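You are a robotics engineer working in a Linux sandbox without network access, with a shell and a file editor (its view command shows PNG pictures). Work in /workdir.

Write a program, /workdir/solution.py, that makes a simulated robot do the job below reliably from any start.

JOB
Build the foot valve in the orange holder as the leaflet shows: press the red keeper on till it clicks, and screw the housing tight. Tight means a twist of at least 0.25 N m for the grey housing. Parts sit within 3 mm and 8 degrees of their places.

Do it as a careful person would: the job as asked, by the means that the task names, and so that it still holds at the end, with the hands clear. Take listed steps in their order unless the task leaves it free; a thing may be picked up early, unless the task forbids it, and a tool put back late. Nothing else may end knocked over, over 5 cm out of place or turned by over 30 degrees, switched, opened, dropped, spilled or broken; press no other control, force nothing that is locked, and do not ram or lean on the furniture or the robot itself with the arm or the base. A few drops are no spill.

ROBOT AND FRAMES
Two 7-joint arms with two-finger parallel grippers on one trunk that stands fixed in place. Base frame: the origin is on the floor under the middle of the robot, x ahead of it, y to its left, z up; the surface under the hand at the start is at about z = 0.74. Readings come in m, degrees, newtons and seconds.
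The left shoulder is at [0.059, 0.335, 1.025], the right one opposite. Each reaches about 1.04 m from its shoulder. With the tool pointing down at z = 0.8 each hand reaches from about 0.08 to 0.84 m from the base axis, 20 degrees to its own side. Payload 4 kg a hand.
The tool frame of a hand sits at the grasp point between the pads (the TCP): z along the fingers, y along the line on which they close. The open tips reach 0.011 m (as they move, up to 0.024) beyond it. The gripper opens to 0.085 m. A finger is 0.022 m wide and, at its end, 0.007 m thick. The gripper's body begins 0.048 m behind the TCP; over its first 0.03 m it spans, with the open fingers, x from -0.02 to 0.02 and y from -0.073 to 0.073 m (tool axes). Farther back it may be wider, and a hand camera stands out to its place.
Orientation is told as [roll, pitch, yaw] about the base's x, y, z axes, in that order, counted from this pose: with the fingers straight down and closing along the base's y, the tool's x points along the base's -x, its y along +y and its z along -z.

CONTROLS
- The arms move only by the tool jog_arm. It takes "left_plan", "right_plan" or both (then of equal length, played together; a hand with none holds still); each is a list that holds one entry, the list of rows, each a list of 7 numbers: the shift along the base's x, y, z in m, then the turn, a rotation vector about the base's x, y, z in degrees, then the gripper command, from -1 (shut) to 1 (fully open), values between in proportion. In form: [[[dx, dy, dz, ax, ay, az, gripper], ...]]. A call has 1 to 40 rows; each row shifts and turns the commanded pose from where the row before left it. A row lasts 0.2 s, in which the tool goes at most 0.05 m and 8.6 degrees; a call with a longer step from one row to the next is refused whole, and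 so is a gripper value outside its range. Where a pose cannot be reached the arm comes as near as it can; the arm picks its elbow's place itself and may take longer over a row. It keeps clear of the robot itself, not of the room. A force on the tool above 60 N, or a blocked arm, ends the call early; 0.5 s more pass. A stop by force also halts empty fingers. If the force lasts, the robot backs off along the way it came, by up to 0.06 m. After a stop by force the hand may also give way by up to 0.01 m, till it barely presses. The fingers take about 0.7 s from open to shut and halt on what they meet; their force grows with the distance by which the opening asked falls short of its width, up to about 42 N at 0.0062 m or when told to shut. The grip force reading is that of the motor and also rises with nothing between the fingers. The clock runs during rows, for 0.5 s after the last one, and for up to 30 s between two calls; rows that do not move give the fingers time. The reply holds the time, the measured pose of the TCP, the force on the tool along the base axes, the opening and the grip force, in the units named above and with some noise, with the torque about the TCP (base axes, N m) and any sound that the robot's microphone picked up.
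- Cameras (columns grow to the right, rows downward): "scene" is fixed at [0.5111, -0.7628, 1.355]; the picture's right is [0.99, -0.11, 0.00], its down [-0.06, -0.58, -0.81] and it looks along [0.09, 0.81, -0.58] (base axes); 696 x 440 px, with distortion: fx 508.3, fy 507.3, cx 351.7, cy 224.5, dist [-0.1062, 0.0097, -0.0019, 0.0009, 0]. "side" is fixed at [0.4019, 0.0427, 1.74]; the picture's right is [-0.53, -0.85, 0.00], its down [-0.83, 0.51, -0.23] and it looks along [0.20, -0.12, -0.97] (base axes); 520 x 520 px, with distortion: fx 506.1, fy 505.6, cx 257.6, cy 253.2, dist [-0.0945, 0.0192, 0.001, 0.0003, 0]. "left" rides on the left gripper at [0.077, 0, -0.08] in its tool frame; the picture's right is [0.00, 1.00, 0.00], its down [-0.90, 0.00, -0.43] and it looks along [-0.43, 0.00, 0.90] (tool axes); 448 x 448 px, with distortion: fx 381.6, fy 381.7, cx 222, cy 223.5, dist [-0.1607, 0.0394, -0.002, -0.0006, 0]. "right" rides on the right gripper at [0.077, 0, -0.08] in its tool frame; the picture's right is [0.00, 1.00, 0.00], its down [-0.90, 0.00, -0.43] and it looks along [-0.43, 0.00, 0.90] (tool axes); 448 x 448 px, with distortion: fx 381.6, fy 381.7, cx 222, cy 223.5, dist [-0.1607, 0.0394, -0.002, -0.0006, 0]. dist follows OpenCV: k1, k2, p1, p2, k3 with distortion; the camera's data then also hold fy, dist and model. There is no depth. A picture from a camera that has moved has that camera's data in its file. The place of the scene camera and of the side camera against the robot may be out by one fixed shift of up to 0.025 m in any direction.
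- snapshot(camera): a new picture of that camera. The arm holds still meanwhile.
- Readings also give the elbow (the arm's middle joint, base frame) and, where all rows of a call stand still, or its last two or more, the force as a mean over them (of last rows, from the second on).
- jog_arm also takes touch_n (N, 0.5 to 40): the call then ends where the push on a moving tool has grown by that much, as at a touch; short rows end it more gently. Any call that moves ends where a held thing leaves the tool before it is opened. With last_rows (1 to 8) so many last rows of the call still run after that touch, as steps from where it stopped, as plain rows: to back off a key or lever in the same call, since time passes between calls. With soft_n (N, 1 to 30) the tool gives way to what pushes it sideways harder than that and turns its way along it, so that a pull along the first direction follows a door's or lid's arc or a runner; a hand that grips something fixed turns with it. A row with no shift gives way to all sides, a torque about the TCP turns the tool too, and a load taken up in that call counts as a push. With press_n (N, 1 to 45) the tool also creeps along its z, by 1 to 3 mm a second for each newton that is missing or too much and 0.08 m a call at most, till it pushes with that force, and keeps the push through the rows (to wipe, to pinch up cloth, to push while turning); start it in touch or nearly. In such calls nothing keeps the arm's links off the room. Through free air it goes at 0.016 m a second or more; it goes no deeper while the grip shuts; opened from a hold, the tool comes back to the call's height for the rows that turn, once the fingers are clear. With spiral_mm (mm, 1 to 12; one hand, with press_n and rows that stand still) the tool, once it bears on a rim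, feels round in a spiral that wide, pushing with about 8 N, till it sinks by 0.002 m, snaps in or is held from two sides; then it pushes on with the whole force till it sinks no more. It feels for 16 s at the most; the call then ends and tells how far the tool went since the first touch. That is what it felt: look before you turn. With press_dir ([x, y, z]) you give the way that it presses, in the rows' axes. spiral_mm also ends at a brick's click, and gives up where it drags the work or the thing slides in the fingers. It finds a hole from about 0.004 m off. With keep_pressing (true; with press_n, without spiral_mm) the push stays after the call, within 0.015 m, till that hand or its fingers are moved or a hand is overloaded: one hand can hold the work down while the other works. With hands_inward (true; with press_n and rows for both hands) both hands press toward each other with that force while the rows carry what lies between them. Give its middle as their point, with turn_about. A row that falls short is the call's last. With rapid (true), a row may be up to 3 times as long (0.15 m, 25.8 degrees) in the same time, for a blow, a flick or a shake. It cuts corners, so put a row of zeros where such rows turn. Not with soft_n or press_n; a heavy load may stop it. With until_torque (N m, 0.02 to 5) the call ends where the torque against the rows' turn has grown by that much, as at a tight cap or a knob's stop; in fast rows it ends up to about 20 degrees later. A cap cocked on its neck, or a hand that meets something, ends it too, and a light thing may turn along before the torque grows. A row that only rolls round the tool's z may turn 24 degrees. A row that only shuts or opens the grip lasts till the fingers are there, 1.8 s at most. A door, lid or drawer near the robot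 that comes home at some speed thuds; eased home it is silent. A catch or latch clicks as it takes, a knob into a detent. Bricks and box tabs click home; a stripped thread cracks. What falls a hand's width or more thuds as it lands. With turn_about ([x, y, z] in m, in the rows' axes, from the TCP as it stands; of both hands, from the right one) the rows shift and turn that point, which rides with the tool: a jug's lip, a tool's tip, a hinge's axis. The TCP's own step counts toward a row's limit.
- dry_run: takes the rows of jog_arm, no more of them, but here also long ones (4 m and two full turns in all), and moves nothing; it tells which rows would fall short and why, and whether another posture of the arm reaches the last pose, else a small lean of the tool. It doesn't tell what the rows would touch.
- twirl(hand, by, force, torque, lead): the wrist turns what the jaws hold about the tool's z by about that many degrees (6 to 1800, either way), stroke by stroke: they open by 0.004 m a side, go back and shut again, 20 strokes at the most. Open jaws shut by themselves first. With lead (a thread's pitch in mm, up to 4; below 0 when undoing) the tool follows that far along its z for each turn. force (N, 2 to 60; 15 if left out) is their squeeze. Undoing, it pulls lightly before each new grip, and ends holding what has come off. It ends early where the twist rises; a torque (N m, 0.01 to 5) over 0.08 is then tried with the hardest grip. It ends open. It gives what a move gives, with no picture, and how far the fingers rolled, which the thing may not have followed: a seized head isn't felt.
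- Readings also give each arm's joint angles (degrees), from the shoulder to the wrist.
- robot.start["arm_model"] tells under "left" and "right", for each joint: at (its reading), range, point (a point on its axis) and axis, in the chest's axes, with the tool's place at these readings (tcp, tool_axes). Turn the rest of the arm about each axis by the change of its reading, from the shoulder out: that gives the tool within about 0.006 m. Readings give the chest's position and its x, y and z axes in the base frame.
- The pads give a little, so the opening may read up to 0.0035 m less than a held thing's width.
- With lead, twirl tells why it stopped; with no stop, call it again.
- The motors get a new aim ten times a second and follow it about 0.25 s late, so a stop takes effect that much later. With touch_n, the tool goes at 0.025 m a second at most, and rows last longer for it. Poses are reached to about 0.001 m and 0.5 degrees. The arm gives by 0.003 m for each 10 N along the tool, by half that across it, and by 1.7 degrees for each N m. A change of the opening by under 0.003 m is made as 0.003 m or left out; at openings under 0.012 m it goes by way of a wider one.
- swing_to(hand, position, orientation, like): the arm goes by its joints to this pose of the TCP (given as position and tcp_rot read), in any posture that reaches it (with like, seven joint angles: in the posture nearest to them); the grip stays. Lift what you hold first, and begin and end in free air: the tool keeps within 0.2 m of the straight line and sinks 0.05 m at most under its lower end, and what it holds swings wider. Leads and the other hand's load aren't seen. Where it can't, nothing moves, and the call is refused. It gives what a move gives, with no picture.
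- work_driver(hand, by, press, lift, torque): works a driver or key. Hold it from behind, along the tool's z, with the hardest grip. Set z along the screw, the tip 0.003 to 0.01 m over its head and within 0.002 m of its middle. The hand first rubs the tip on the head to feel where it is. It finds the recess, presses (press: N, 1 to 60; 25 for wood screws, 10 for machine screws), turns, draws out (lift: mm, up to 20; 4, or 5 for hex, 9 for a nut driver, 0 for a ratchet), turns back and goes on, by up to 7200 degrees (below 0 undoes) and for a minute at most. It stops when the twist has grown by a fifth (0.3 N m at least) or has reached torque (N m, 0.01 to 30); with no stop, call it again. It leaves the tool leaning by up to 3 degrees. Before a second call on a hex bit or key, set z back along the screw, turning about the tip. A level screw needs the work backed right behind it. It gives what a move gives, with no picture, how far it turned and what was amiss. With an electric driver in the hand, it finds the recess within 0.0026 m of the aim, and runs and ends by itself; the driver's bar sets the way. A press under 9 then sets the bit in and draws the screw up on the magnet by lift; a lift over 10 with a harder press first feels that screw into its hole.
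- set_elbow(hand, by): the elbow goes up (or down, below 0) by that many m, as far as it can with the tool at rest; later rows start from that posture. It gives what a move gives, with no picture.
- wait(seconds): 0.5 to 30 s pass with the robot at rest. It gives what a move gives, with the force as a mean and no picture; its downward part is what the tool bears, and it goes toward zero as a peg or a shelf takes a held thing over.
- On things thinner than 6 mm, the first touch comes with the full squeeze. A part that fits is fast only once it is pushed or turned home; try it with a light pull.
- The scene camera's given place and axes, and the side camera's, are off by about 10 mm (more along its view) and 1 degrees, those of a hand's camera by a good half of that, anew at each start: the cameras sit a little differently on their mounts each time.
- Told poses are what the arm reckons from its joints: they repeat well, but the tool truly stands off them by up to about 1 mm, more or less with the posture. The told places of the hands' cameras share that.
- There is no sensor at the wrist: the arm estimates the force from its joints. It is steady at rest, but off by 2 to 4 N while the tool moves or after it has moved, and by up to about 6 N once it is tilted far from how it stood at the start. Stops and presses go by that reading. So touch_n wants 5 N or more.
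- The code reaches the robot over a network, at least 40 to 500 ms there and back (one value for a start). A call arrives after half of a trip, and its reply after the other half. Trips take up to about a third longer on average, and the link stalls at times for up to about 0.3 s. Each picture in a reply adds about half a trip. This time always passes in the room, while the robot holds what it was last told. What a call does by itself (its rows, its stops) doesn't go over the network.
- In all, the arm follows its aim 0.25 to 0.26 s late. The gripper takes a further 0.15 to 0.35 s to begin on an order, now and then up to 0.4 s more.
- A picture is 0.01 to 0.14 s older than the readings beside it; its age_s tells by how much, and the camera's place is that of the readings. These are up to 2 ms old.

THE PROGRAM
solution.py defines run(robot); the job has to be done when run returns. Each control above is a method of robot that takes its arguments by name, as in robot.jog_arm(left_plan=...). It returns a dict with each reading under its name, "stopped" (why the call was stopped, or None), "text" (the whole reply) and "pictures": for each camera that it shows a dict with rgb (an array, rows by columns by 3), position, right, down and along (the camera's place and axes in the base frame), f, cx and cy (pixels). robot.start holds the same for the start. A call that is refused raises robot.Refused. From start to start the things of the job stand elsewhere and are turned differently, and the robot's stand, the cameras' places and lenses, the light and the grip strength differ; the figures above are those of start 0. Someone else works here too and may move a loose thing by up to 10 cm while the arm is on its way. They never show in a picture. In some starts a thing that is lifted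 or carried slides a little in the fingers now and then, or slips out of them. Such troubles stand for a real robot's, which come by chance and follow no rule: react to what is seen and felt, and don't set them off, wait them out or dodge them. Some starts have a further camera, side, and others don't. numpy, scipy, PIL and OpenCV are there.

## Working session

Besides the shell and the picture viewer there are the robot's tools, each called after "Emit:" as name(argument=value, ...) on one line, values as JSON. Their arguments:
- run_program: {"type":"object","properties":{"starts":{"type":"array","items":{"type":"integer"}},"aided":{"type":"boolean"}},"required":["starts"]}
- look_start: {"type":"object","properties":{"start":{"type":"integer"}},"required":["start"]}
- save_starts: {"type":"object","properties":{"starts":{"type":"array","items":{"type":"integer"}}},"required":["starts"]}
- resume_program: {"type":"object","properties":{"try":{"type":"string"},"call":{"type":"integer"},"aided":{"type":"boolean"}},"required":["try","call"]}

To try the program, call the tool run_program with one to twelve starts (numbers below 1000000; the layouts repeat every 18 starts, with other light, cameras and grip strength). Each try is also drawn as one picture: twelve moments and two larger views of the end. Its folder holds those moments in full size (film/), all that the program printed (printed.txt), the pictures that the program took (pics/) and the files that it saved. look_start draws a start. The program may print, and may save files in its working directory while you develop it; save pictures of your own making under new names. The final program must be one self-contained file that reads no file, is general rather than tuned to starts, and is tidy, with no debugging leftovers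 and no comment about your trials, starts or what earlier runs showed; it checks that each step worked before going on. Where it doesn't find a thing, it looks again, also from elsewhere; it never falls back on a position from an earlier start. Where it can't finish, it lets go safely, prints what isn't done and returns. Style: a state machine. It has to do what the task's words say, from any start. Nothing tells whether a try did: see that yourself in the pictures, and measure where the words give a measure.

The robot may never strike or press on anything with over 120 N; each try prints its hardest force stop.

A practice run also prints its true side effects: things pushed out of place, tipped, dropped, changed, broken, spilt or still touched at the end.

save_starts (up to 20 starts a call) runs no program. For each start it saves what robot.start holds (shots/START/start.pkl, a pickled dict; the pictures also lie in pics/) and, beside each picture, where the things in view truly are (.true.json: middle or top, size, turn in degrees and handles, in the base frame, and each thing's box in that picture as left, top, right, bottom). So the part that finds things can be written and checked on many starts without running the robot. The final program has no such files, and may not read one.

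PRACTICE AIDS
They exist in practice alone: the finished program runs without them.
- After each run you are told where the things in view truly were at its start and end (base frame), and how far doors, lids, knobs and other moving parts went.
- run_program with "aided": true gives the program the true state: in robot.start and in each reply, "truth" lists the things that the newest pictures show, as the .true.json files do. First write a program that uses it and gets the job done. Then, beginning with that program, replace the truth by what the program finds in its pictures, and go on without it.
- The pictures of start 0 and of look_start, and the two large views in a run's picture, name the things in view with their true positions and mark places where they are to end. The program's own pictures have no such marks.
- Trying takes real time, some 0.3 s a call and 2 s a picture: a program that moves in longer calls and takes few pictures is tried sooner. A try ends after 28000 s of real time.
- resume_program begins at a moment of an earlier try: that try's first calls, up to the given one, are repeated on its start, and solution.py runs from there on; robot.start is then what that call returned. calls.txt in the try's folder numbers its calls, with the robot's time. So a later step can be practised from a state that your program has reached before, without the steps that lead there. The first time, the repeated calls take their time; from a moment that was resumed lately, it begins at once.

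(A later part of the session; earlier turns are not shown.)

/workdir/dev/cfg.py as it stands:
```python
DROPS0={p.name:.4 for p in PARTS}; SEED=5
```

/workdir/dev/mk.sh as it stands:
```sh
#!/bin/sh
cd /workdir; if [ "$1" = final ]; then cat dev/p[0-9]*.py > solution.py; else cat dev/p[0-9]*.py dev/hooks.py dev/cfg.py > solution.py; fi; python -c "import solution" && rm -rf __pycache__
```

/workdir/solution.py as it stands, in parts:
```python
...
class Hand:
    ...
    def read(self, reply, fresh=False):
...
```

```bash
cd /workdir; cat dev/p2_vision.py dev/p3_fit.py
```

```text
# ---------------------------------------------------------------- pictures

CAMERA_MOUNT = Pose([0.077, 0, -0.08], np.array([[0, -0.9028, -0.43], [1, 0, 0], [0, -0.43, 0.9028]]))


def ramp(x, low, high):
    return np.clip((x - low) / (high - low), 0, 1)


def sample(image, uv):
    """Bilinear reading of an image at an array (n, m, 2) of pixel places."""
    uv = uv.astype(np.float32)
    return cv2.remap(image, uv[..., 0], uv[..., 1], cv2.INTER_LINEAR, borderMode=cv2.BORDER_REPLICATE)


class View:
    """A hand camera's picture, with its colours told relative to the table's."""

    def __init__(self, picture, tool, opening, mount=CAMERA_MOUNT):
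        self.tool, self.opening, self.mount = tool, opening, mount
        self.focal = np.array([picture['f'], picture.get('fy', picture['f'])])
        self.centre = np.array([picture['cx'], picture['cy']])
        self.dist = np.array(picture.get('dist', np.zeros(5)), float)
        self.rgb = np.asarray(picture['rgb'])[..., :3]
        self.size = np.array(self.rgb.shape[1::-1])
        rgb = cv2.GaussianBlur(self.rgb.astype(np.float32), (0, 0), 0.7)
        red, green, blue = np.moveaxis(rgb, 2, 0)
        wood = (red > 1.15 * blue) & (red < 1.4 * green) & (green > 45) & (green > 1.08 * blue)
        table = np.median(rgb[wood] if wood.any() else rgb.reshape(-1, 3), axis=0) + 1
        relative = rgb / table
        red, green, blue = np.moveaxis(np.log(relative + 0.06), 2, 0)
        self.light, self.cool, self.ruddy = relative.mean(2), blue - (red + green) / 2, red - green
        opponent = np.array([[1 / 3, -0.75, 1.5], [1 / 3, -0.75, -1.5], [1 / 3, 1.5, 0]])
        self.tones = (relative @ opponent).astype(np.float32)
        self.gain = 1 / (cv2.GaussianBlur(self.light, (0, 0), 12)[..., None] + 0.25)

    @property
    def camera(self):
        return self.tool @ self.mount

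    def placed(self, tool, opening, mount):
        other = copy.copy(self)
        other.tool, other.opening, other.mount = tool, opening, mount
        return other

    def remounted(self, mount):
        return self.placed(self.tool, self.opening, mount)

    def mask(self, colour):
        return COLOURS[colour](self).astype(np.float32)

    @functools.lru_cache(maxsize=6)
    def slopes(self, colour, blur):
        """The change per pixel of the three tones and of the colour's mask, rightward and downward."""
        image = cv2.GaussianBlur(np.dstack([self.tones, self.mask(colour)]), (0, 0), blur - 0.4)
        scale = blur * np.dstack([self.gain] * 3 + [np.ones_like(self.gain)])
        return [scale * slope for slope in np.gradient(image, axis=(1, 0))]

    def project(self, points):
        local = self.camera.inverse()(points)
        flat = np.clip(local[..., :2] / np.maximum(local[..., 2:], 1e-3), -1.3, 1.3)
        k1, k2, p1, p2, k3 = self.dist
        x, y, r2 = flat[..., 0], flat[..., 1], (flat ** 2).sum(-1)
        radial = 1 + r2 * (k1 + r2 * (k2 + r2 * k3))
        bent = np.stack([x * radial + 2 * p1 * x * y + p2 * (r2 + 2 * x * x),
                         y * radial + p1 * (r2 + 2 * y * y) + 2 * p2 * x * y], -1)
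        return bent * self.focal + self.centre

    def ray(self, uv):
        flat = (np.reshape(uv, (-1, 1, 2)) - self.centre) / self.focal
        flat = cv2.undistortPoints(flat, np.eye(3), self.dist).reshape(-1, 2)
        return np.c_[flat, np.ones(len(flat))] @ self.camera.R.T

    def at_height(self, uv, z):
        """Where the rays through the pixels meet the level z."""
        rays = self.ray(uv)
        return self.camera.p + rays * ((z - self.camera.p[2]) / np.minimum(rays[:, 2], -0.05))[:, None]

    def shows(self, points, margin=3):
        """Which points lie in the picture, and not behind the fingers."""
        uv = self.project(points)
        seen = ((uv > margin) & (uv < self.size - margin)).all(-1)
        eye, half, tip = self.mount.p, self.opening / 2, fingertip(self.opening)
        rays = self.tool.inverse()(points) - eye
        rays = np.where(np.abs(rays) < 1e-9, 1e-9, rays)
        boxes = [([-0.0118, half - 0.0008, tip - 0.04], [0.0118, half + 0.008, tip + 0.0008]),
                 ([-0.0100, half + 0.0050, tip - 0.04], [0.0100, half + 0.016, tip - 0.002]),
                 ([-0.0200, half - 0.0020, -0.05], [0.0200, half + 0.05, tip - 0.032])]
        for box, side in itertools.product(boxes, (1, -1)):
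            cuts = (np.array(box)[:, None] * [1, side, 1] - eye) / rays
            enter, leave = cuts.min(0).max(-1), cuts.max(0).min(-1)
            seen &= ~((enter < leave) & (enter < 1))
        return seen


# ---------------------------------------------------------------- fitting shapes to pictures

COLOURS = {
    'orange': lambda v: ramp(v.ruddy, 0.3, 0.6),
    'red': lambda v: ramp(v.ruddy, 0.4, 0.8),
    'blue': lambda v: ramp(v.cool, 0.45, 0.85),
    'brass': lambda v: (ramp(1.3 * np.maximum(v.light - 1.15, 0) - v.cool - v.ruddy, 0.14, 0.3)
                        * ramp(v.ruddy, 0.5, 0.3)),
    'grey': lambda v: np.maximum(ramp(v.cool, 0.15, 0.4) * ramp(v.cool, 1.0, 0.8), v.mask('black')),
    'white': lambda v: ramp(v.cool, 0.08, 0.28) * ramp(v.cool, 0.8, 0.6) * ramp(v.light, 0.3, 0.55),
    'black': lambda v: ramp(v.light, 0.55, 0.35) * ramp(v.cool - v.light, -0.58, -0.32) * ramp(v.cool, 0.8, 0.6),
    'steel': lambda v: ramp(v.cool, 0.8, 0.6) * np.maximum(
        ramp(v.cool, 0.06, 0.26),
        ramp(v.cool, 0, 0.08) * ramp(v.cool - cv2.GaussianBlur(v.cool, (0, 0), 10), 0.03, 0.16)),
    'wood': lambda v: ramp(abs(v.cool + 0.12), 0.37, 0.22) * ramp(abs(v.ruddy), 0.3, 0.2) * ramp(v.light, 0.45, 0.6),
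}


def ranked(items):
    """The tuples by their first entry, a score, the highest first."""
    return sorted(items, key=lambda item: -item[0])


def best_of(items):
    return ranked(items)[0]


def hidden(points, eye, cover):
    """Which points the parts, given as (part, pose), hide from the eye."""
    blocked = np.zeros(len(points), bool)
    for part, pose in cover:
        local = pose.inverse()
        blocked |= part.shape.blocks(local(points), unit(local(eye) - local(points)))
    return blocked


class Trace:
    """The edges that a view should show of a part, and how well the picture bears them out."""

    def __init__(self, view, part, pose, cover=()):
        self.view, self.colour, self.pose, self.shape = view, part.colour, pose, part.shape
        shape, eye = part.shape, view.camera.p
        sight = unit(shape.middle(pose) - eye)
        self.cover = [(other, at) for other, at in cover
                      if np.linalg.norm(cross(other.shape.middle(at) - eye, sight)) < other.shape.bulk + shape.bulk]
        index, border = shape.edges(pose.inverse()(eye))
        seen = self.visible(pose(shape.middles[index]))
        self.seen = seen.mean() if len(seen) else 0.0
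        index, self.border = index[seen], border[seen]
        self.points = shape.middles[index]
        self.uv = view.project(pose(self.points))
        along = view.project(pose(self.points + 0.1 * MM * shape.tangents[index])) - self.uv
        outward = view.project(pose(self.points + 0.1 * MM * shape.outward[index])) - self.uv
        self.normals = unit(along)[:, ::-1] * [1, -1]
        self.normals *= np.where((self.normals * outward).sum(1, keepdims=True) < 0, -1, 1)
        self.weights = np.linalg.norm(along, axis=1) * shape.lengths[index] / (0.1 * MM)

    def visible(self, points):
        return self.view.shows(points) & ~hidden(points, self.view.camera.p, self.cover)

    def evidence(self, shifts, blur):
        """For each edge piece and each of its shifts: the contrast, and the likeness to that edge."""
        du, dv = (sample(slope, self.uv[:, None] + shifts) for slope in self.view.slopes(self.colour, blur))
        nu, nv = self.normals.T[:, :, None, None]
        across, along = du * nu + dv * nv, dv * nu - du * nv
        contrast = np.linalg.norm(across[..., :3], axis=2) - 0.5 * np.linalg.norm(along[..., :3], axis=2)
        contrast = np.maximum(contrast, 0)
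        step = np.maximum(-across[..., 3] - 0.5 * np.abs(along[..., 3]), 0)
        return contrast, 0.6 * (contrast / (contrast + 0.04) + self.border[:, None] * step / (step + 0.1))

    def skin(self):
        """Where the shape's visible surface lies in the picture, and each spot's share of it."""
        points = self.pose(self.shape.skin)
        sight = unit(self.view.camera.p - points)
        share = ((self.shape.skin_normals @ self.pose.R.T) * sight).sum(1)
        seen = np.flatnonzero(share > 0.2)
        lifted = self.shape.skin[seen] + 0.3 * MM * self.shape.skin_normals[seen]
        seen = seen[~self.shape.blocks(lifted, sight[seen] @ self.pose.R) & self.visible(points[seen])]
        return self.view.project(points[seen]), share[seen]

    def scores(self, shifts, blur):
        """For each shift of the whole shape: its edges found, and its colour in it but not round it."""
        uv, share = self.skin()
        if self.border.sum() < 5 or len(uv) < 3:
            return np.zeros(len(shifts))
        mask = self.view.mask(self.colour)
        evidence = self.evidence(shifts, blur)[1]
        outline = np.average(evidence[self.border], axis=0, weights=self.weights[self.border])
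        inner = self.weights * ~self.border
        details = inner @ (evidence - 0.15) / max(self.weights[self.border].sum(), inner.sum() / 1.5)
        fill = np.average(sample(mask, uv[:, None] + shifts), axis=0, weights=share)
        around = (self.uv + (2.5 + blur) * self.normals)[self.border]
        spill = np.average(sample(mask, around[:, None] + shifts), axis=0, weights=self.weights[self.border])
        return outline + details + 0.5 * (fill - spill)

    def score(self):
        return self.scores(np.zeros((1, 2)), 1.0)[0]

    def search(self, reach, normal):
        """The best score within reach (m), and the pose slid there in the plane with that normal."""
        view, middle = self.view, self.shape.middle(self.pose)
        pixels = reach * view.focal[0] / np.linalg.norm(middle - view.camera.p)
        line = np.linspace(-pixels, pixels, 2 * min(10, math.ceil(pixels / 1.5)) + 1)
        shifts = np.array([shift for shift in itertools.product(line, line) if np.hypot(*shift) <= pixels])
        scores = self.scores(shifts, 1.0 if line[1] - line[0] < 2 else 2.0)
        ray = view.ray(view.project(middle) + shifts[scores.argmax()])[0]
        found = view.camera.p + ray * ((middle - view.camera.p) @ normal) / (ray @ normal)
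        return scores.max(), self.pose.moved(found - middle)

    def match(self, window):
        """Seek each edge piece along its normal: where it is found, and with what weight."""
        offsets = np.linspace(-window, window, 41)
        contrast, evidence = self.evidence(offsets[:, None] * self.normals[:, None], 1.0)
        best = (evidence * (1 - 0.3 * (offsets / window) ** 2)).argmax(1)
        rows = np.arange(len(best))
        for _ in range(round(30 / window)):
            nearby = np.clip(best[:, None] + [0, -1, 1], 0, len(offsets) - 1)
            best = nearby[rows, contrast[rows[:, None], nearby].argmax(1)]
        peaked = (best > 0) & (best < len(offsets) - 1)
        return self.uv + offsets[best, None] * self.normals, peaked * evidence[rows, best] ** 2 * self.weights


def adjust(spreads, scene, windows=(4, 2.5, 1.5), traces=None):
    """Find the unknowns for which the scene's parts lie best on the pictures' edges.

    scene(unknowns) lists (view, part, pose, cover); each unknown is expected within its spread of
    zero. Traces that are known to lie on their edges may be given to start from.
    """
    spreads = np.array(spreads, float)
    x = np.zeros(len(spreads))
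    for window in windows:
        traces = traces or [Trace(*item) for item in scene(x * spreads)]
        used = [k for k, trace in enumerate(traces) if len(trace.uv)]
        if not used:
            break
        found, weights = zip(*(traces[k].match(window) for k in used))
        weights = np.concatenate(weights) * 0.3

        def misses(at):
            items = scene(at * spreads)
            return np.concatenate([
                ((items[k][0].project(items[k][2](traces[k].points)) - uv) * traces[k].normals).sum(1)
                for k, uv in zip(used, found)])

        miss = misses(x)
        slopes = np.stack([(misses(x + 1e-3 * e) - miss) / 1e-3 for e in np.eye(len(x))], 1)
        step, trust = np.zeros(len(x)), weights
        for _ in range(8):
            step = -np.linalg.solve(slopes.T @ (trust[:, None] * slopes) + np.eye(len(x)),
                                    slopes.T @ (trust * miss) + x)
            trust = weights / (1 + ((miss + slopes @ step) / (0.4 * window)) ** 2)
        x, traces = x + step, None
    return x * spreads


def refine(part, pose, views, cover=(), place=3, height=0.01, tilt=0.01):
    """Fit a pose to the views; its place, height and tilt may be off by about so many mm and degrees."""
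    spin = 6 if part.keyed or abs(pose.axis[2]) < 0.95 else 0.01

    def moved(x):
        return part.shape.nudged(pose, x[:3] * MM, x[3:])

    spreads = [place, place, height, tilt, tilt, spin]
    return moved(adjust(spreads, lambda x: [(view, part, moved(x), cover) for view in views]))


def centred(part, pose, views):
    """A lying coil, top toward the robot, moved across to the middle of its colour: its sides are ragged."""
    pose = part.shape.nudged(pose, 0, 180 * UP * (pose.axis[0] > 0))
    across = unit(cross(UP, pose.axis))
    offsets = np.linspace(-1.8, 1.8, 37) * part.shape.radius
    points = pose(np.linspace(0.15, 0.85, 9)[:, None] * UP * part.shape.height)[:, None] + offsets[:, None] * across
    profile = sum(sample(view.mask(part.colour), view.project(points)).mean(0) for view in views)
    return pose.moved(across * np.average(offsets, weights=profile ** 2 + 1e-6))


def rating(part, pose, views, cover=(), slack=0.0):
    """How well the views that take in the part's place show it there, give or take the slack."""
    traces = [Trace(view, part, pose, cover) for view in views]
    traces = [trace for trace in traces if trace.seen > 0.3]
    total = sum(trace.seen * (trace.search(slack, UP)[0] if slack else trace.score()) for trace in traces)
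    return 1.15 * total / (sum(trace.seen for trace in traces) + 0.3)


def clutter(part, place, views, cover):
    """What share of the ground round a part at the place looks like neither wood nor a known part."""
    around = np.radians(np.arange(0, 360, 15))
    ring = np.c_[np.cos(around), np.sin(around), 0 * around]
    points = np.vstack([place + ring * (part.shape.bulk + gap * MM) for gap in (8, 16)])
    wood = [sample(view.mask('wood'), view.project(points)[None])[0][
                view.shows(points) & ~hidden(points, view.camera.p, cover)]
            for view in views if view.shows(place[None])[0]]
    wood = np.concatenate(wood + [[0]])
    return 1 - wood.mean()


def patches(view, part):
    """Spots of the part's colour and size, the plainest first: their middles and long axes in the picture."""
    shape, mask = part.shape, view.mask(part.colour)
    scale = view.focal[0] / np.linalg.norm(view.at_height(view.centre, STRIP_TOP)[0] - view.camera.p)
    inner, outer = 0.018 * scale if part is O_RING else 0, shape.radius * scale
    reach = math.ceil(max(1.5 * outer, 0.6 * shape.height * scale) + 3)
    offsets = np.mgrid[-reach:reach + 1, -reach:reach + 1][::-1]
    radius = np.hypot(*offsets)
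    on = (radius >= inner) & (radius <= outer)
    off = (radius <= reach) & ((radius > outer + 2) | (radius < inner - 2))
    response = cv2.filter2D(mask, -1, on / on.sum() - off / off.sum(), borderType=cv2.BORDER_REPLICATE)
    rows, columns = np.nonzero((response > 0.1) & (response >= cv2.dilate(response, np.ones((reach, reach)))))
    for k in np.argsort(-response[rows, columns]):
        spot = np.array([columns[k], rows[k]], float)
        if not view.shows(view.at_height(spot, STRIP_TOP))[0]:
            continue
        points = offsets[:, radius <= reach].T
        for _ in range(3 if shape.height > 2 * shape.radius else 1):
            weights = sample(mask, spot + offsets.transpose(1, 2, 0))[radius <= reach] + 1e-4
            middle = np.average(points, axis=0, weights=weights)
            spot = spot + middle * (part is not O_RING)
        yield spot, np.linalg.eigh(np.cov(points.T, aweights=weights))[1][:, 1]


def sightings(view, part, levels, allowed, cover):
    """The likeliest poses in which the part may rest by what one view shows."""
    def open_ground(spot):
        place = view.at_height(spot[0], STRIP_TOP)
        return (allowed(place[0]) and not hidden(place, view.camera.p, cover)[0]
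                and clutter(part, place[0], [view], cover) < 0.7)

    def tried(spot, along, tilt, yaw, level):
        height = shape.middle(shape.resting(UP, level, tilt))[2]
        place, ahead = view.at_height([spot, spot + along], height)
        pose = shape.resting(place, level, tilt, yaw + heading(ahead - place) * bool(tilt % 180))
        return Trace(view, part, pose, cover).search(3 * MM + 0.3 * shape.radius, UP)

    shape, found = part.shape, []
    spots = itertools.islice(filter(open_ground, patches(view, part)), 4)
    for spot, (tilt, _) in itertools.product(spots, part.rests):
        yaws = range(0, 360, 180 if shape.long else 45) if tilt % 180 else (-20, 0, 20) if part.keyed else (0,)
        tries = [best_of(tried(*spot, tilt, yaw, level) for level in levels) for yaw in yaws]
        found += ranked(tries)[:2 if tilt % 180 else 1]
    poses = [pose for score, pose in ranked(found)[:5] if score > 0.3]
    return [best_of(Trace(view, part, shape.nudged(pose, 0, UP * yaw), cover).search(5 * MM, UP)
                    for yaw in (0, -16, 16))[1] if shape.long and abs(pose.axis[2]) < 0.5 else pose for pose in poses]


def distinct(part, poses):
    """The poses without those that are much like an earlier one."""
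    kept = []
    for pose in poses:
        if all(np.linalg.norm(part.shape.middle(pose) - part.shape.middle(other)) > 2 * MM
               or np.trace(pose.R @ other.R.T) < 2.93 for other in kept):
            kept.append(pose)
    return kept


def crossing(views, points):
    """Where the lines of sight from two views through their points meet, and by how much they miss."""
    eyes = np.array([view.camera.p for view in views])
    rays = np.array(points) - eyes
    lengths = np.linalg.lstsq(rays.T * [1, -1], eyes[1] - eyes[0], rcond=None)[0]
    ends = eyes + lengths[:, None] * rays
    return ends.mean(0), np.linalg.norm(ends[1] - ends[0])


def perches(part, views, cover):
    """Poses, the best first, in which a pair of views may show the part, at any height and tilt."""
    shape, found, reach = part.shape, [], 3 * MM + 0.3 * part.shape.radius
    spots = [[view.at_height(spot, TABLE)[0] for spot, _ in itertools.islice(patches(view, part), 3)]
             for view in views]
    places = [crossing(views, pair) for pair in itertools.product(*spots)]
    places = [place for place, miss in places if miss < reach and -reach < place[2] - TABLE < 0.15]
    tilts = range(0, 91 if part.reversible else 181, 15)
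    for place, tilt in itertools.product(places[:2], tilts):
        for azimuth in range(0, 360, 30) if tilt % 180 else (-20, 0, 20) if part.keyed else (0,):
            pose = shape.resting(place, 0, tilt, azimuth)
            pose = pose.moved(place - shape.middle(pose))
            scores, slid = zip(*(Trace(view, part, pose, cover).search(reach, UP) for view in views))
            middle, miss = crossing(views, [shape.middle(at) for at in slid])
            found.append((sum(scores) - 100 * miss, pose.moved(middle - place)))
    return [pose for _, pose in ranked(found)]


def unconfined(part, pose, views, cover):
    """Fit a guess at a part that need not lie flat on anything to the views: its rating, and the pose."""
    for _ in range(3):
        pose = refine(part, pose, views, cover, height=4, tilt=10)
    return rating(part, pose, views, cover), pose


def confirm(part, pose, views, cover):
    """Fit a guess at a resting part to the views: its rating, and the pose."""
    views = [view for view in views if view.shows(part.shape.middle(pose)[None], -20)[0]]
    pose = refine(part, pose, views, cover)
    score = rating(part, pose, views, cover)
    return score, centred(part, pose, views) if views and part is SPRING and pose.axis[2] < 0.5 else pose


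def in_hand(part, hold, grip, view, felt=False):
    """Fit the pose, in tool axes, of a held part that may have slid or swung: its rating, and the pose.

    One picture hardly tells how far off a small part is. So a small shift is taken to be across the
    line of sight, a large one to be a slide downward, and either to be level if the height was felt.
    """
    def score(pose):
        return Trace(view, part, view.tool @ pose).search(0.7 * MM, view.camera.axis)[0]

    if part.keyed:
        hold = max((hold @ Pose(np.zeros(3), turn(UP, yaw)) for yaw in range(-30, 30, 5)), key=score)
    pivot = Pose(hold(UP * grip.height * MM))
    down = unit(view.tool.R[2] * [-1, 0, -1])

    def moved(x, way):
        return pivot.moved((x[0] * way + x[1] * Y) * MM, x[2:]) @ pivot.inverse() @ hold

    def fitted(start, way):
        spreads = [1.5, 0.4, 0.5, 4 if start.any() else 1.5, 2]
        change = adjust(spreads, lambda x: [(view, part, view.tool @ moved(start + x, way), ())])
        pose = moved(start + change, way)
        return Trace(view, part, view.tool @ pose).score(), pose

    still = fitted(np.zeros(5), cross(Y, down if felt else unit(pivot.p - view.mount.p)))
    way = cross(Y, down) if felt else down
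    slides = (0, -2, 2, -4, 4, 6, 9) + ((12, 15) if part.shape.long else ())
    starts = [np.array([slide, 0, 0, swing, 0])
              for slide, swing in itertools.product(slides, (0, -12, 12, -24, 24, -36, 36, -48, 48))]
    start = max(starts, key=lambda x: score(moved(x, way)) - 0.01 * abs(x[0]) - 0.35 * (x[3] != 0))
    shifted = fitted(start, way) if start.any() else still
    return shifted if shifted[0] > still[0] + 0.1 else still


def calibrate(holder, views):
    """Fit the holder's pose and each hand's camera mount to that hand's views of the holder."""
    owners, traces = [], []
    for k, own in enumerate(views):
        for view in own:
            pose = holder
            for reach in (30 * MM, 6 * MM):
                pose = Trace(view, HOLDER, pose).search(reach, UP)[1]
            trace = Trace(view, HOLDER, refine(HOLDER, pose, [view], height=5))
            if trace.seen > 0.6 and trace.score() > 0.7:
                owners.append(k)
                traces.append(trace)

    def solution(x):
        mounts = [CAMERA_MOUNT.moved(row[:3] * MM, row[3:]) for row in x[3:].reshape(-1, 6)]
        return holder.moved([*x[:2] * MM, 0], UP * x[2]), mounts

    def scene(x):
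        pose, mounts = solution(x)
        return [(trace.view.remounted(mounts[k]), HOLDER, pose, ()) for k, trace in zip(owners, traces)]

    spreads = [10, 10, 5] + [6, 6, 6, 0.6, 0.6, 0.6] * len(views)
    return solution(adjust(spreads, scene, (2.5, 3, 2, 1.5), traces))


def find_leaflet(views):
    """The middle of the line on which the leaflet stands, with x pointing to its back; or None."""
    rim = [np.zeros((0, 3))]
    for view in views:
        paper = cv2.morphologyEx((view.mask('white') > 0.5).astype(np.uint8), cv2.MORPH_CLOSE, np.ones((5, 5)))
        for outline in cv2.findContours(paper, cv2.RETR_EXTERNAL, cv2.CHAIN_APPROX_NONE)[0]:
            if cv2.contourArea(outline) > 2500:
                uv = outline[:, 0]
                points = view.at_height(uv, TABLE)
                behind = sample(paper, view.project(points + 6 * MM * X)[None])[0] > 0
                rim.append(points[behind & view.shows(points, 8) & (points[:, 0] > 0.5)])
    rim, best = np.vstack(rim), (100, None)
    for yaw in range(-45, 46) if len(rim) else ():
        axes = turn(UP, yaw)
        depth, across = (rim @ axes[:, :2]).T
        for front in np.arange(depth.min(), depth.max(), 3 * MM):
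            line = across[np.abs(depth - front) < 4 * MM]
            if len(line) > best[0]:
                best = len(line), Pose(axes @ [front, np.percentile(line, [1, 99]).mean(), TABLE], axes)
    return best[1]
```

```bash
cd /workdir; : > dev/cfg.py; sh dev/mk.sh final; cp solution.py dev/solution_final_c.py; wc -l solution.py; awk 'length>120' solution.py | wc -l; grep -n -i -E "truth|open\(|pickle|debug|hook|DROPS" solution.py; python -c "import ast;ast.parse(open('solution.py').read())"
```

```text
1781 solution.py
0
```

Emit:
run_program(starts=[504,505,506,507,508,509,510,511,512,513,514,515], aided=false)

```text
start 504: the program ran to its end; ended at 720 s after 387 calls; force stops 0; side effects: none; picture: runs/055_start504/film.png
truly, at the start (base frame, m): blue strainer middle [0.503, -0.02, 0.769], turned 80.0 degrees; stemmed seat middle [0.798, -0.114, 0.764], turned 73.0 degrees; rubber disc middle [0.592, 0.197, 0.761], turned -88.0 degrees; brass flange middle [0.718, 0.003, 0.764], turned -89.0 degrees; steel spring middle [0.613, -0.216, 0.747], turned -152.0 degrees; black o-ring middle [0.59, 0.271, 0.761], turned -88.0 degrees; red keeper middle [0.719, -0.107, 0.764], turned -89.0 degrees; grey housing middle [0.758, -0.338, 0.766], turned 47.0 degrees; short bobbin strip middle [0.591, 0.234, 0.751], turned -88.0 degrees; long bobbin strip middle [0.719, -0.052, 0.751], turned -89.0 degrees
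truly, at the end (base frame, m): blue strainer middle [0.618, 0.05, 0.779], turned 90.0 degrees; stemmed seat middle [0.617, 0.05, 0.826], turned 57.0 degrees; rubber disc middle [0.618, 0.05, 0.816], turned -101.0 degrees; brass flange middle [0.618, 0.05, 0.824], turned -101.0 degrees; steel spring middle [0.617, 0.051, 0.836], turned -170.0 degrees; black o-ring middle [0.617, 0.05, 0.798], turned -89.0 degrees; red keeper middle [0.617, 0.05, 0.85], turned -104.0 degrees; grey housing middle [0.618, 0.05, 0.842], turned 171.0 degrees; short bobbin strip middle [0.591, 0.234, 0.751], turned -88.0 degrees
The foot valve is built: the keeper has clicked and the housing is tight.

start 505: the program ran to its end; ended at 721 s after 385 calls; force stops 0; side effects: none; picture: runs/055_start505/film.png
truly, at the start (base frame, m): blue strainer middle [0.39, -0.079, 0.769], turned 180.0 degrees; stemmed seat middle [0.686, -0.154, 0.764], turned -43.0 degrees; rubber disc middle [0.549, 0.13, 0.761], turned -76.0 degrees; brass flange middle [0.608, -0.124, 0.764], turned -106.0 degrees; steel spring middle [0.457, -0.271, 0.747], turned 78.0 degrees; black o-ring middle [0.532, 0.203, 0.761], turned -76.0 degrees; red keeper middle [0.578, -0.23, 0.764], turned -106.0 degrees; grey housing middle [0.41, -0.375, 0.766], turned -41.0 degrees; short bobbin strip middle [0.541, 0.166, 0.751], turned -76.0 degrees; foot valve leaflet middle [0.83, -0.041, 0.873], turned -92.0 degrees; long bobbin strip middle [0.593, -0.177, 0.751], turned -106.0 degrees
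truly, at the end (base frame, m): blue strainer middle [0.518, -0.05, 0.779], turned 151.0 degrees; stemmed seat middle [0.518, -0.05, 0.826], turned -47.0 degrees; rubber disc middle [0.519, -0.05, 0.816], turned -77.0 degrees; brass flange middle [0.519, -0.05, 0.824], turned -108.0 degrees; steel spring middle [0.519, -0.051, 0.836], turned 78.0 degrees; black o-ring middle [0.518, -0.05, 0.798], turned -68.0 degrees; red keeper middle [0.518, -0.05, 0.85], turned -110.0 degrees; grey housing middle [0.518, -0.05, 0.842], turned 83.0 degrees; short bobbin strip middle [0.541, 0.166, 0.751], turned -76.0 degrees
The foot valve is built: the keeper has clicked and the housing is tight.

start 506: the program ran to its end; ended at 869 s after 439 calls; force stops 0; side effects: none; picture: runs/055_start506/film.png
truly, at the start (base frame, m): blue strainer middle [0.667, 0.15, 0.769], turned 146.0 degrees; stemmed seat middle [0.346, -0.003, 0.764], turned -121.0 degrees; rubber disc middle [0.493, 0.186, 0.761], turned -108.0 degrees; brass flange middle [0.635, -0.049, 0.764], turned -64.0 degrees; steel spring middle [0.545, -0.06, 0.747], turned -175.0 degrees; black o-ring middle [0.517, 0.258, 0.761], turned -108.0 degrees; red keeper middle [0.683, -0.148, 0.764], turned -64.0 degrees; grey housing middle [0.492, -0.211, 0.766], turned 118.0 degrees; short bobbin strip middle [0.505, 0.222, 0.751], turned -108.0 degrees; long bobbin strip middle [0.659, -0.099, 0.751], turned -64.0 degrees
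truly, at the end (base frame, m): blue strainer middle [0.517, 0.05, 0.779], turned 150.0 degrees; stemmed seat middle [0.517, 0.05, 0.826], turned -136.0 degrees; rubber disc middle [0.518, 0.05, 0.816], turned -126.0 degrees; brass flange middle [0.518, 0.05, 0.824], turned -80.0 degrees; steel spring middle [0.518, 0.05, 0.836], turned 165.0 degrees; black o-ring middle [0.517, 0.05, 0.798], turned -109.0 degrees; red keeper middle [0.517, 0.05, 0.85], turned -77.0 degrees; grey housing middle [0.517, 0.05, 0.842], turned -68.0 degrees; short bobbin strip middle [0.505, 0.222, 0.751], turned -108.0 degrees
Setback with the o-ring: it is not between the fingers
The foot valve is built: the keeper has clicked and the housing is tight.

start 507: the program ran to its end; ended at 1011 s after 538 calls; force stops 0; side effects: none; picture: runs/055_start507/film.png
truly, at the start (base frame, m): blue strainer middle [0.586, 0.196, 0.769], turned -28.0 degrees; stemmed seat middle [0.503, -0.214, 0.764], turned 127.0 degrees; rubber disc middle [0.694, 0.212, 0.761], turned -93.0 degrees; brass flange middle [0.65, -0.085, 0.764], turned -127.0 degrees; steel spring middle [0.615, -0.278, 0.747], turned 53.0 degrees; black o-ring middle [0.698, 0.287, 0.761], turned -93.0 degrees; red keeper middle [0.584, -0.173, 0.764], turned -127.0 degrees; grey housing middle [0.442, -0.075, 0.766], turned -173.0 degrees; long bobbin strip middle [0.617, -0.129, 0.751], turned -127.0 degrees; short bobbin strip middle [0.696, 0.25, 0.751], turned -93.0 degrees; foot valve leaflet middle [0.86, 0.003, 0.873], turned -92.0 degrees
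truly, at the end (base frame, m): blue strainer middle [0.568, 0.05, 0.779], turned 89.0 degrees; stemmed seat middle [0.567, 0.05, 0.826], turned 121.0 degrees; rubber disc middle [0.566, 0.05, 0.816], turned -97.0 degrees; brass flange middle [0.566, 0.05, 0.824], turned -132.0 degrees; black o-ring middle [0.568, 0.05, 0.798], turned -99.0 degrees; red keeper middle [0.567, 0.05, 0.85], turned -132.0 degrees; grey housing middle [0.568, 0.05, 0.842], turned 45.0 degrees
Setback with the strainer: it slipped from the fingers
Setback with the strainer: it is not fast in its place
Setback with the strainer: it slipped from the fingers
Setback with the strainer: it slipped from the fingers
The foot valve is built: the keeper has clicked and the housing is tight.

start 508: the program ran to its end; ended at 760 s after 382 calls; force stops 0; side effects: none; picture: runs/055_start508/film.png
truly, at the start (base frame, m): blue strainer middle [0.732, -0.026, 0.769], turned -24.0 degrees; stemmed seat middle [0.573, -0.444, 0.764], turned -112.0 degrees; rubber disc middle [0.646, 0.075, 0.761], turned -80.0 degrees; brass flange middle [0.673, -0.202, 0.764], turned -96.0 degrees; steel spring middle [0.568, 0.091, 0.747], turned 66.0 degrees; black o-ring middle [0.633, 0.149, 0.761], turned -80.0 degrees; red keeper middle [0.662, -0.312, 0.764], turned -96.0 degrees; grey housing middle [0.398, -0.164, 0.766], turned 64.0 degrees; long bobbin strip middle [0.667, -0.257, 0.751], turned -96.0 degrees; short bobbin strip middle [0.64, 0.112, 0.751], turned -80.0 degrees
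truly, at the end (base frame, m): blue strainer middle [0.618, -0.05, 0.779], turned -29.0 degrees; stemmed seat middle [0.618, -0.05, 0.826], turned -118.0 degrees; rubber disc middle [0.618, -0.05, 0.816], turned 41.0 degrees; brass flange middle [0.618, -0.05, 0.824], turned -92.0 degrees; steel spring middle [0.618, -0.05, 0.836], turned 73.0 degrees; black o-ring middle [0.618, -0.05, 0.798], turned -77.0 degrees; grey housing middle [0.618, -0.05, 0.842], turned -161.0 degrees
The foot valve is built: the keeper has clicked and the housing is tight.

start 509: the program ran to its end; ended at 782 s after 429 calls; force stops 0; side effects: none; picture: runs/055_start509/film.png
truly, at the start (base frame, m): blue strainer middle [0.684, 0.029, 0.769], turned 108.0 degrees; stemmed seat middle [0.57, -0.15, 0.764], turned -118.0 degrees; rubber disc middle [0.634, 0.168, 0.761], turned -126.0 degrees; brass flange middle [0.646, -0.056, 0.764], turned -71.0 degrees; steel spring middle [0.697, -0.126, 0.755], turned 106.0 degrees; black o-ring middle [0.678, 0.228, 0.761], turned -126.0 degrees; red keeper middle [0.682, -0.159, 0.764], turned -71.0 degrees; grey housing middle [0.43, -0.033, 0.766], turned -151.0 degrees; short bobbin strip middle [0.656, 0.198, 0.751], turned -126.0 degrees; long bobbin strip middle [0.664, -0.107, 0.751], turned -71.0 degrees
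truly, at the end (base frame, m): blue strainer middle [0.568, 0.05, 0.779], turned 90.0 degrees; stemmed seat middle [0.568, 0.051, 0.826], turned -119.0 degrees; rubber disc middle [0.569, 0.05, 0.816], turned -129.0 degrees; brass flange middle [0.569, 0.05, 0.824], turned -72.0 degrees; steel spring middle [0.568, 0.051, 0.836], turned 108.0 degrees; black o-ring middle [0.568, 0.05, 0.798], turned -112.0 degrees; red keeper middle [0.568, 0.051, 0.85], turned -71.0 degrees; grey housing middle [0.568, 0.05, 0.842], turned -39.0 degrees
Setback with the housing: it is not where it was
The foot valve is built: the keeper has clicked and the housing is tight.

start 510: the program ran to its end; ended at 1149 s after 524 calls; force stops 0; side effects: none; picture: runs/055_start510/film.png
truly, at the start (base frame, m): blue strainer middle [0.58, -0.014, 0.769], turned 107.0 degrees; stemmed seat middle [0.683, -0.26, 0.764], turned 1.0 degrees; rubber disc middle [0.721, 0.243, 0.761], turned -103.0 degrees; brass flange middle [0.708, -0.059, 0.764], turned -103.0 degrees; steel spring middle [0.837, 0.119, 0.747], turned 81.0 degrees; black o-ring middle [0.738, 0.316, 0.761], turned -103.0 degrees; red keeper middle [0.684, -0.166, 0.764], turned -103.0 degrees; grey housing middle [0.849, -0.009, 0.766], turned -89.0 degrees; long bobbin strip middle [0.696, -0.113, 0.751], turned -103.0 degrees; short bobbin strip middle [0.73, 0.279, 0.751], turned -103.0 degrees
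truly, at the end (base frame, m): blue strainer middle [0.668, 0.05, 0.779], turned 90.0 degrees; stemmed seat middle [0.668, 0.05, 0.826], turned 1.0 degrees; rubber disc middle [0.667, 0.05, 0.816], turned 22.0 degrees; brass flange middle [0.668, 0.051, 0.824], turned -68.0 degrees; steel spring middle [0.668, 0.051, 0.836], turned 77.0 degrees; black o-ring middle [0.668, 0.05, 0.798], turned -102.0 degrees; red keeper middle [0.668, 0.05, 0.85], turned -78.0 degrees; grey housing middle [0.668, 0.05, 0.842], turned 39.0 degrees
Setback with the housing: it slipped from the fingers
Setback with the housing: it slipped from the fingers
Setback with the housing: it is not fast in its place
Setback with the housing: it slipped from the fingers
The foot valve is built: the keeper has clicked and the housing is tight.

start 511: the program ran to its end; ended at 1013 s after 452 calls; force stops 0; side effects: none; picture: runs/055_start511/film.png
truly, at the start (base frame, m): blue strainer middle [0.595, 0.093, 0.769], turned 93.0 degrees; stemmed seat middle [0.634, -0.422, 0.764], turned 99.0 degrees; rubber disc middle [0.579, 0.185, 0.761], turned -113.0 degrees; brass flange middle [0.595, -0.139, 0.764], turned -68.0 degrees; steel spring middle [0.539, -0.324, 0.747], turned -146.0 degrees; black o-ring middle [0.608, 0.254, 0.761], turned -113.0 degrees; red keeper middle [0.636, -0.241, 0.764], turned -68.0 degrees; grey housing middle [0.479, -0.171, 0.766], turned -71.0 degrees; short bobbin strip middle [0.594, 0.22, 0.751], turned -113.0 degrees; foot valve leaflet middle [0.846, 0.131, 0.873], turned -82.0 degrees; long bobbin strip middle [0.615, -0.19, 0.751], turned -68.0 degrees
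truly, at the end (base frame, m): blue strainer middle [0.518, 0.0, 0.779], turned 90.0 degrees; stemmed seat middle [0.518, 0.0, 0.826], turned 92.0 degrees; rubber disc middle [0.517, 0.0, 0.816], turned -130.0 degrees; brass flange middle [0.517, 0.0, 0.824], turned -78.0 degrees; steel spring middle [0.518, 0.0, 0.836], turned -164.0 degrees; black o-ring middle [0.518, 0.0, 0.798], turned -109.0 degrees; red keeper middle [0.518, 0.0, 0.85], turned -75.0 degrees; grey housing middle [0.518, 0.0, 0.842], turned 170.0 degrees; short bobbin strip middle [0.594, 0.22, 0.751], turned -113.0 degrees
Setback with the o-ring: it is not fast in its place
Setback with the o-ring: it is not between the fingers
The foot valve is built: the keeper has clicked and the housing is tight.

start 512: the program ran to its end; ended at 1061 s after 564 calls; force stops 0; side effects: none; picture: runs/055_start512/film.png
truly, at the start (base frame, m): blue strainer middle [0.576, 0.031, 0.769], turned 48.0 degrees; stemmed seat middle [0.578, 0.368, 0.764], turned 45.0 degrees; rubber disc middle [0.676, 0.31, 0.761], turned -101.0 degrees; brass flange middle [0.703, 0.047, 0.764], turned -93.0 degrees; steel spring middle [0.652, -0.051, 0.746], turned 88.0 degrees; black o-ring middle [0.69, 0.384, 0.761], turned -101.0 degrees; red keeper middle [0.698, -0.062, 0.764], turned -93.0 degrees; grey housing middle [0.457, 0.082, 0.766], turned 152.0 degrees; long bobbin strip middle [0.7, -0.008, 0.751], turned -93.0 degrees
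truly, at the end (base frame, m): blue strainer middle [0.618, 0.15, 0.779], turned -92.0 degrees; stemmed seat middle [0.618, 0.15, 0.826], turned 44.0 degrees; rubber disc middle [0.618, 0.15, 0.816], turned -104.0 degrees; brass flange middle [0.618, 0.15, 0.824], turned -95.0 degrees; steel spring middle [0.618, 0.149, 0.836], turned -147.0 degrees; black o-ring middle [0.618, 0.15, 0.798], turned -94.0 degrees; red keeper middle [0.618, 0.15, 0.85], turned -65.0 degrees; grey housing middle [0.618, 0.15, 0.842], turned -71.0 degrees; short bobbin strip middle [0.683, 0.347, 0.751], turned -101.0 degrees
Setback with the strainer: it slipped from the fingers
Setback with the strainer: it slipped from the fingers
Setback with the strainer: the fingers get no hold on it
The foot valve is built: the keeper has clicked and the housing is tight.

start 513: the program ran to its end; ended at 752 s after 383 calls; force stops 0; side effects: none; picture: runs/055_start513/film.png
truly, at the start (base frame, m): blue strainer middle [0.779, -0.117, 0.769], turned -58.0 degrees; stemmed seat middle [0.742, 0.1, 0.764], turned -23.0 degrees; rubber disc middle [0.686, 0.181, 0.761], turned -92.0 degrees; brass flange middle [0.685, -0.05, 0.764], turned -93.0 degrees; steel spring middle [0.624, -0.134, 0.747], turned 41.0 degrees; black o-ring middle [0.689, 0.256, 0.761], turned -92.0 degrees; red keeper middle [0.68, -0.16, 0.764], turned -93.0 degrees; grey housing middle [0.544, -0.353, 0.766], turned -85.0 degrees; short bobbin strip middle [0.687, 0.219, 0.751], turned -92.0 degrees; long bobbin strip middle [0.682, -0.105, 0.751], turned -93.0 degrees
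truly, at the end (base frame, m): blue strainer middle [0.618, 0.05, 0.779], turned -32.0 degrees; stemmed seat middle [0.618, 0.05, 0.826], turned -34.0 degrees; rubber disc middle [0.618, 0.05, 0.816], turned -87.0 degrees; brass flange middle [0.618, 0.05, 0.824], turned -87.0 degrees; steel spring middle [0.618, 0.049, 0.836], turned 31.0 degrees; black o-ring middle [0.617, 0.05, 0.798], turned -88.0 degrees; red keeper middle [0.618, 0.05, 0.85], turned -104.0 degrees; grey housing middle [0.618, 0.05, 0.842], turned 143.0 degrees
The foot valve is built: the keeper has clicked and the housing is tight.

start 514: the program ran to its end; ended at 725 s after 409 calls; force stops 0; side effects: none; picture: runs/055_start514/film.png
truly, at the start (base frame, m): blue strainer middle [0.584, 0.335, 0.769], turned -24.0 degrees; stemmed seat middle [0.593, 0.158, 0.764], turned 34.0 degrees; rubber disc middle [0.714, 0.125, 0.761], turned -81.0 degrees; brass flange middle [0.75, -0.101, 0.764], turned -114.0 degrees; steel spring middle [0.751, -0.001, 0.747], turned -30.0 degrees; black o-ring middle [0.702, 0.199, 0.761], turned -81.0 degrees; red keeper middle [0.706, -0.202, 0.764], turned -114.0 degrees; grey housing middle [0.539, -0.112, 0.766], turned -178.0 degrees; short bobbin strip middle [0.708, 0.162, 0.751], turned -81.0 degrees; long bobbin strip middle [0.728, -0.152, 0.751], turned -114.0 degrees
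truly, at the end (base frame, m): blue strainer middle [0.618, 0.05, 0.779], turned -29.0 degrees; stemmed seat middle [0.618, 0.05, 0.826], turned 33.0 degrees; rubber disc middle [0.618, 0.05, 0.816], turned -78.0 degrees; brass flange middle [0.619, 0.049, 0.824], turned -111.0 degrees; steel spring middle [0.619, 0.049, 0.836], turned -28.0 degrees; black o-ring middle [0.62, 0.049, 0.794], turned -59.0 degrees; red keeper middle [0.618, 0.05, 0.85], turned -111.0 degrees; grey housing middle [0.618, 0.05, 0.845], turned -75.0 degrees
The foot valve is built: the keeper has clicked and the housing is tight.

start 515: the program ran to its end; ended at 856 s after 407 calls; force stops 0; side effects: none; picture: runs/055_start515/film.png
truly, at the start (base frame, m): blue strainer middle [0.635, 0.33, 0.769], turned -128.0 degrees; stemmed seat middle [0.621, -0.328, 0.764], turned 116.0 degrees; rubber disc middle [0.539, 0.236, 0.761], turned -58.0 degrees; brass flange middle [0.561, -0.115, 0.764], turned -77.0 degrees; steel spring middle [0.605, 0.215, 0.747], turned 19.0 degrees; black o-ring middle [0.499, 0.299, 0.761], turned -58.0 degrees; red keeper middle [0.586, -0.222, 0.764], turned -77.0 degrees; grey housing middle [0.43, -0.134, 0.766], turned 79.0 degrees; short bobbin strip middle [0.519, 0.268, 0.751], turned -58.0 degrees; long bobbin strip middle [0.574, -0.169, 0.751], turned -77.0 degrees
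truly, at the end (base frame, m): blue strainer middle [0.568, 0.05, 0.779], turned -150.0 degrees; stemmed seat middle [0.567, 0.049, 0.826], turned 120.0 degrees; rubber disc middle [0.567, 0.049, 0.816], turned -61.0 degrees; brass flange middle [0.567, 0.049, 0.824], turned -91.0 degrees; steel spring middle [0.567, 0.049, 0.836], turned 19.0 degrees; black o-ring middle [0.568, 0.05, 0.798], turned -64.0 degrees; red keeper middle [0.567, 0.049, 0.85], turned -76.0 degrees; grey housing middle [0.568, 0.05, 0.842], turned -67.0 degrees; short bobbin strip middle [0.519, 0.267, 0.751], turned -58.0 degrees
Setback with the flange: it slipped from the fingers
The foot valve is built: the keeper has clicked and the housing is tight.
```

```bash
cd /workdir; cat /tmp/p.py /tmp/last.py; python /tmp/p.py 055_start514 | tail -22; tail -42 runs/055_start514/calls.txt | cut -c1-260
```

```text
import sys,glob,cv2,numpy as np
r=sys.argv[1]; P=sorted(glob.glob('/workdir/runs/%s/pics/*_left.png'%r)+glob.glob('/workdir/runs/%s/pics/*_right.png'%r),key=lambda f:int(f.split('/')[-1].split('_')[0]))
if len(sys.argv)<3: print(' '.join(f.split('/')[-1][:-4] for f in P)); sys.exit()
a,b=int(sys.argv[2]),int(sys.argv[3]); ims=[]
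for f in P:
    n=int(f.split('/')[-1].split('_')[0])
    if a<=n<=b:
        im=cv2.resize(cv2.imread(f),(320,320),interpolation=cv2.INTER_AREA); cv2.putText(im,f.split('/')[-1][:-4],(3,14),0,.5,(0,0,255),1); ims.append(im)
while len(ims)%4: ims.append(ims[0]*0)
cv2.imwrite('/tmp/v.png',np.vstack([np.hstack(ims[i:i+4]) for i in range(0,len(ims),4)]))
import sys,glob,cv2,numpy as np
rows=[]
for r in sys.argv[1:]:
    P=sorted(glob.glob('/workdir/runs/%s/pics/*_left.png'%r)+glob.glob('/workdir/runs/%s/pics/*_right.png'%r),key=lambda f:int(f.split('/')[-1].split('_')[0]))
    ims=[cv2.imread(P[k]).copy() for k in (-13,-3,-2)]
    for im in ims: cv2.putText(im,r,(3,14),0,.5,(0,0,255),1)
    rows.append(np.hstack(ims))
cv2.imwrite('/tmp/v.png',np.vstack(rows))
000_left 000_right 007_left 010_left 014_left 017_left 023_right 026_right 030_right 034_right 040_left 043_left 047_left 050_left 054_left 061_right 064_right 068_right 071_right 075_right 082_left 085_left 090_left 097_left 100_left 110_left 114_left 117_left 120_left 125_left 131_left 135_left 145_left 148_left 151_left 154_left 159_left 165_left 168_left 179_left 182_left 185_left 188_left 195_right 201_right 205_right 215_right 218_right 221_right 224_right 228_right 235_right 238_right 248_right 251_right 254_right 257_right 261_right 268_right 271_right 281_right 284_right 298_left 301_left 305_left 335_left 338_left 348_left 351_left 354_left 357_left 363_left 369_left 372_left 381_left 384_left 388_left 395_left 398_left 402_left 413_left 416_left 419_left 422_left 426_left 438_left 441_left 444_left 447_left
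368 657.2 s jog_arm
369 658.4 s jog_arm
370 658.5 s dry_run
371 659.7 s jog_arm
372 659.7 s snapshot
373 659.8 s dry_run
374 661.4 s jog_arm
375 661.5 s snapshot
376 662.0 s dry_run
377 666.4 s jog_arm
378 666.4 s snapshot
379 666.5 s dry_run
380 667.9 s jog_arm
381 668.0 s snapshot
382 671.6 s jog_arm
383 671.7 s dry_run
384 673.2 s jog_arm
385 673.3 s snapshot
386 674.6 s jog_arm
387 677.4 s jog_arm
388 679.8 s jog_arm
389 692.5 s twirl
390 705.4 s twirl
391 706.8 s jog_arm
392 708.1 s jog_arm
393 709.3 s jog_arm
394 709.4 s dry_run
395 710.6 s jog_arm
396 710.7 s snapshot
397 710.8 s dry_run
398 712.3 s jog_arm
399 712.4 s snapshot
400 712.9 s dry_run
401 717.4 s jog_arm
402 717.5 s snapshot
403 717.6 s dry_run
404 719.0 s jog_arm
405 719.0 s snapshot
406 719.5 s dry_run
407 723.8 s jog_arm
408 723.9 s dry_run
409 725.1 s jog_arm
```

```bash
cd /workdir; cat > /tmp/c.py <<'EOF'
import sys,glob,cv2,numpy as np
r=sys.argv[1]; ims=[]; half=int(sys.argv[2])
for a in sys.argv[3:]:
    n,*c=a.split(':'); f=glob.glob('/workdir/runs/%s/pics/%03d_[lr]*.png'%(r,int(n)))[0]; im=cv2.imread(f)
    x,y=map(int,c) if c else (224,224)
    M=np.array([[210/half,0,-(x-half)*210/half],[0,210/half,-(y-half)*210/half]]); im=cv2.warpAffine(im,M,(420,420),flags=cv2.INTER_CUBIC)
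    cv2.putText(im,n,(3,14),0,.5,(0,0,255),1); ims.append(im)
while len(ims)%3: ims.append(ims[0]*0)
cv2.imwrite('/tmp/v.png',np.vstack([np.hstack(ims[i:i+3]) for i in range(0,len(ims),3)]))
EOF
python /tmp/c.py 055_start514 110 335:224:300 338:224:280 348 351 354 357 422:224:280 426:224:280 438 441 444 447; ls runs/055_start514/pics | head -8
```

```text
000_left.json
000_left.png
000_right.json
000_right.png
000_scene.json
000_scene.png
000_side.json
000_side.png
```

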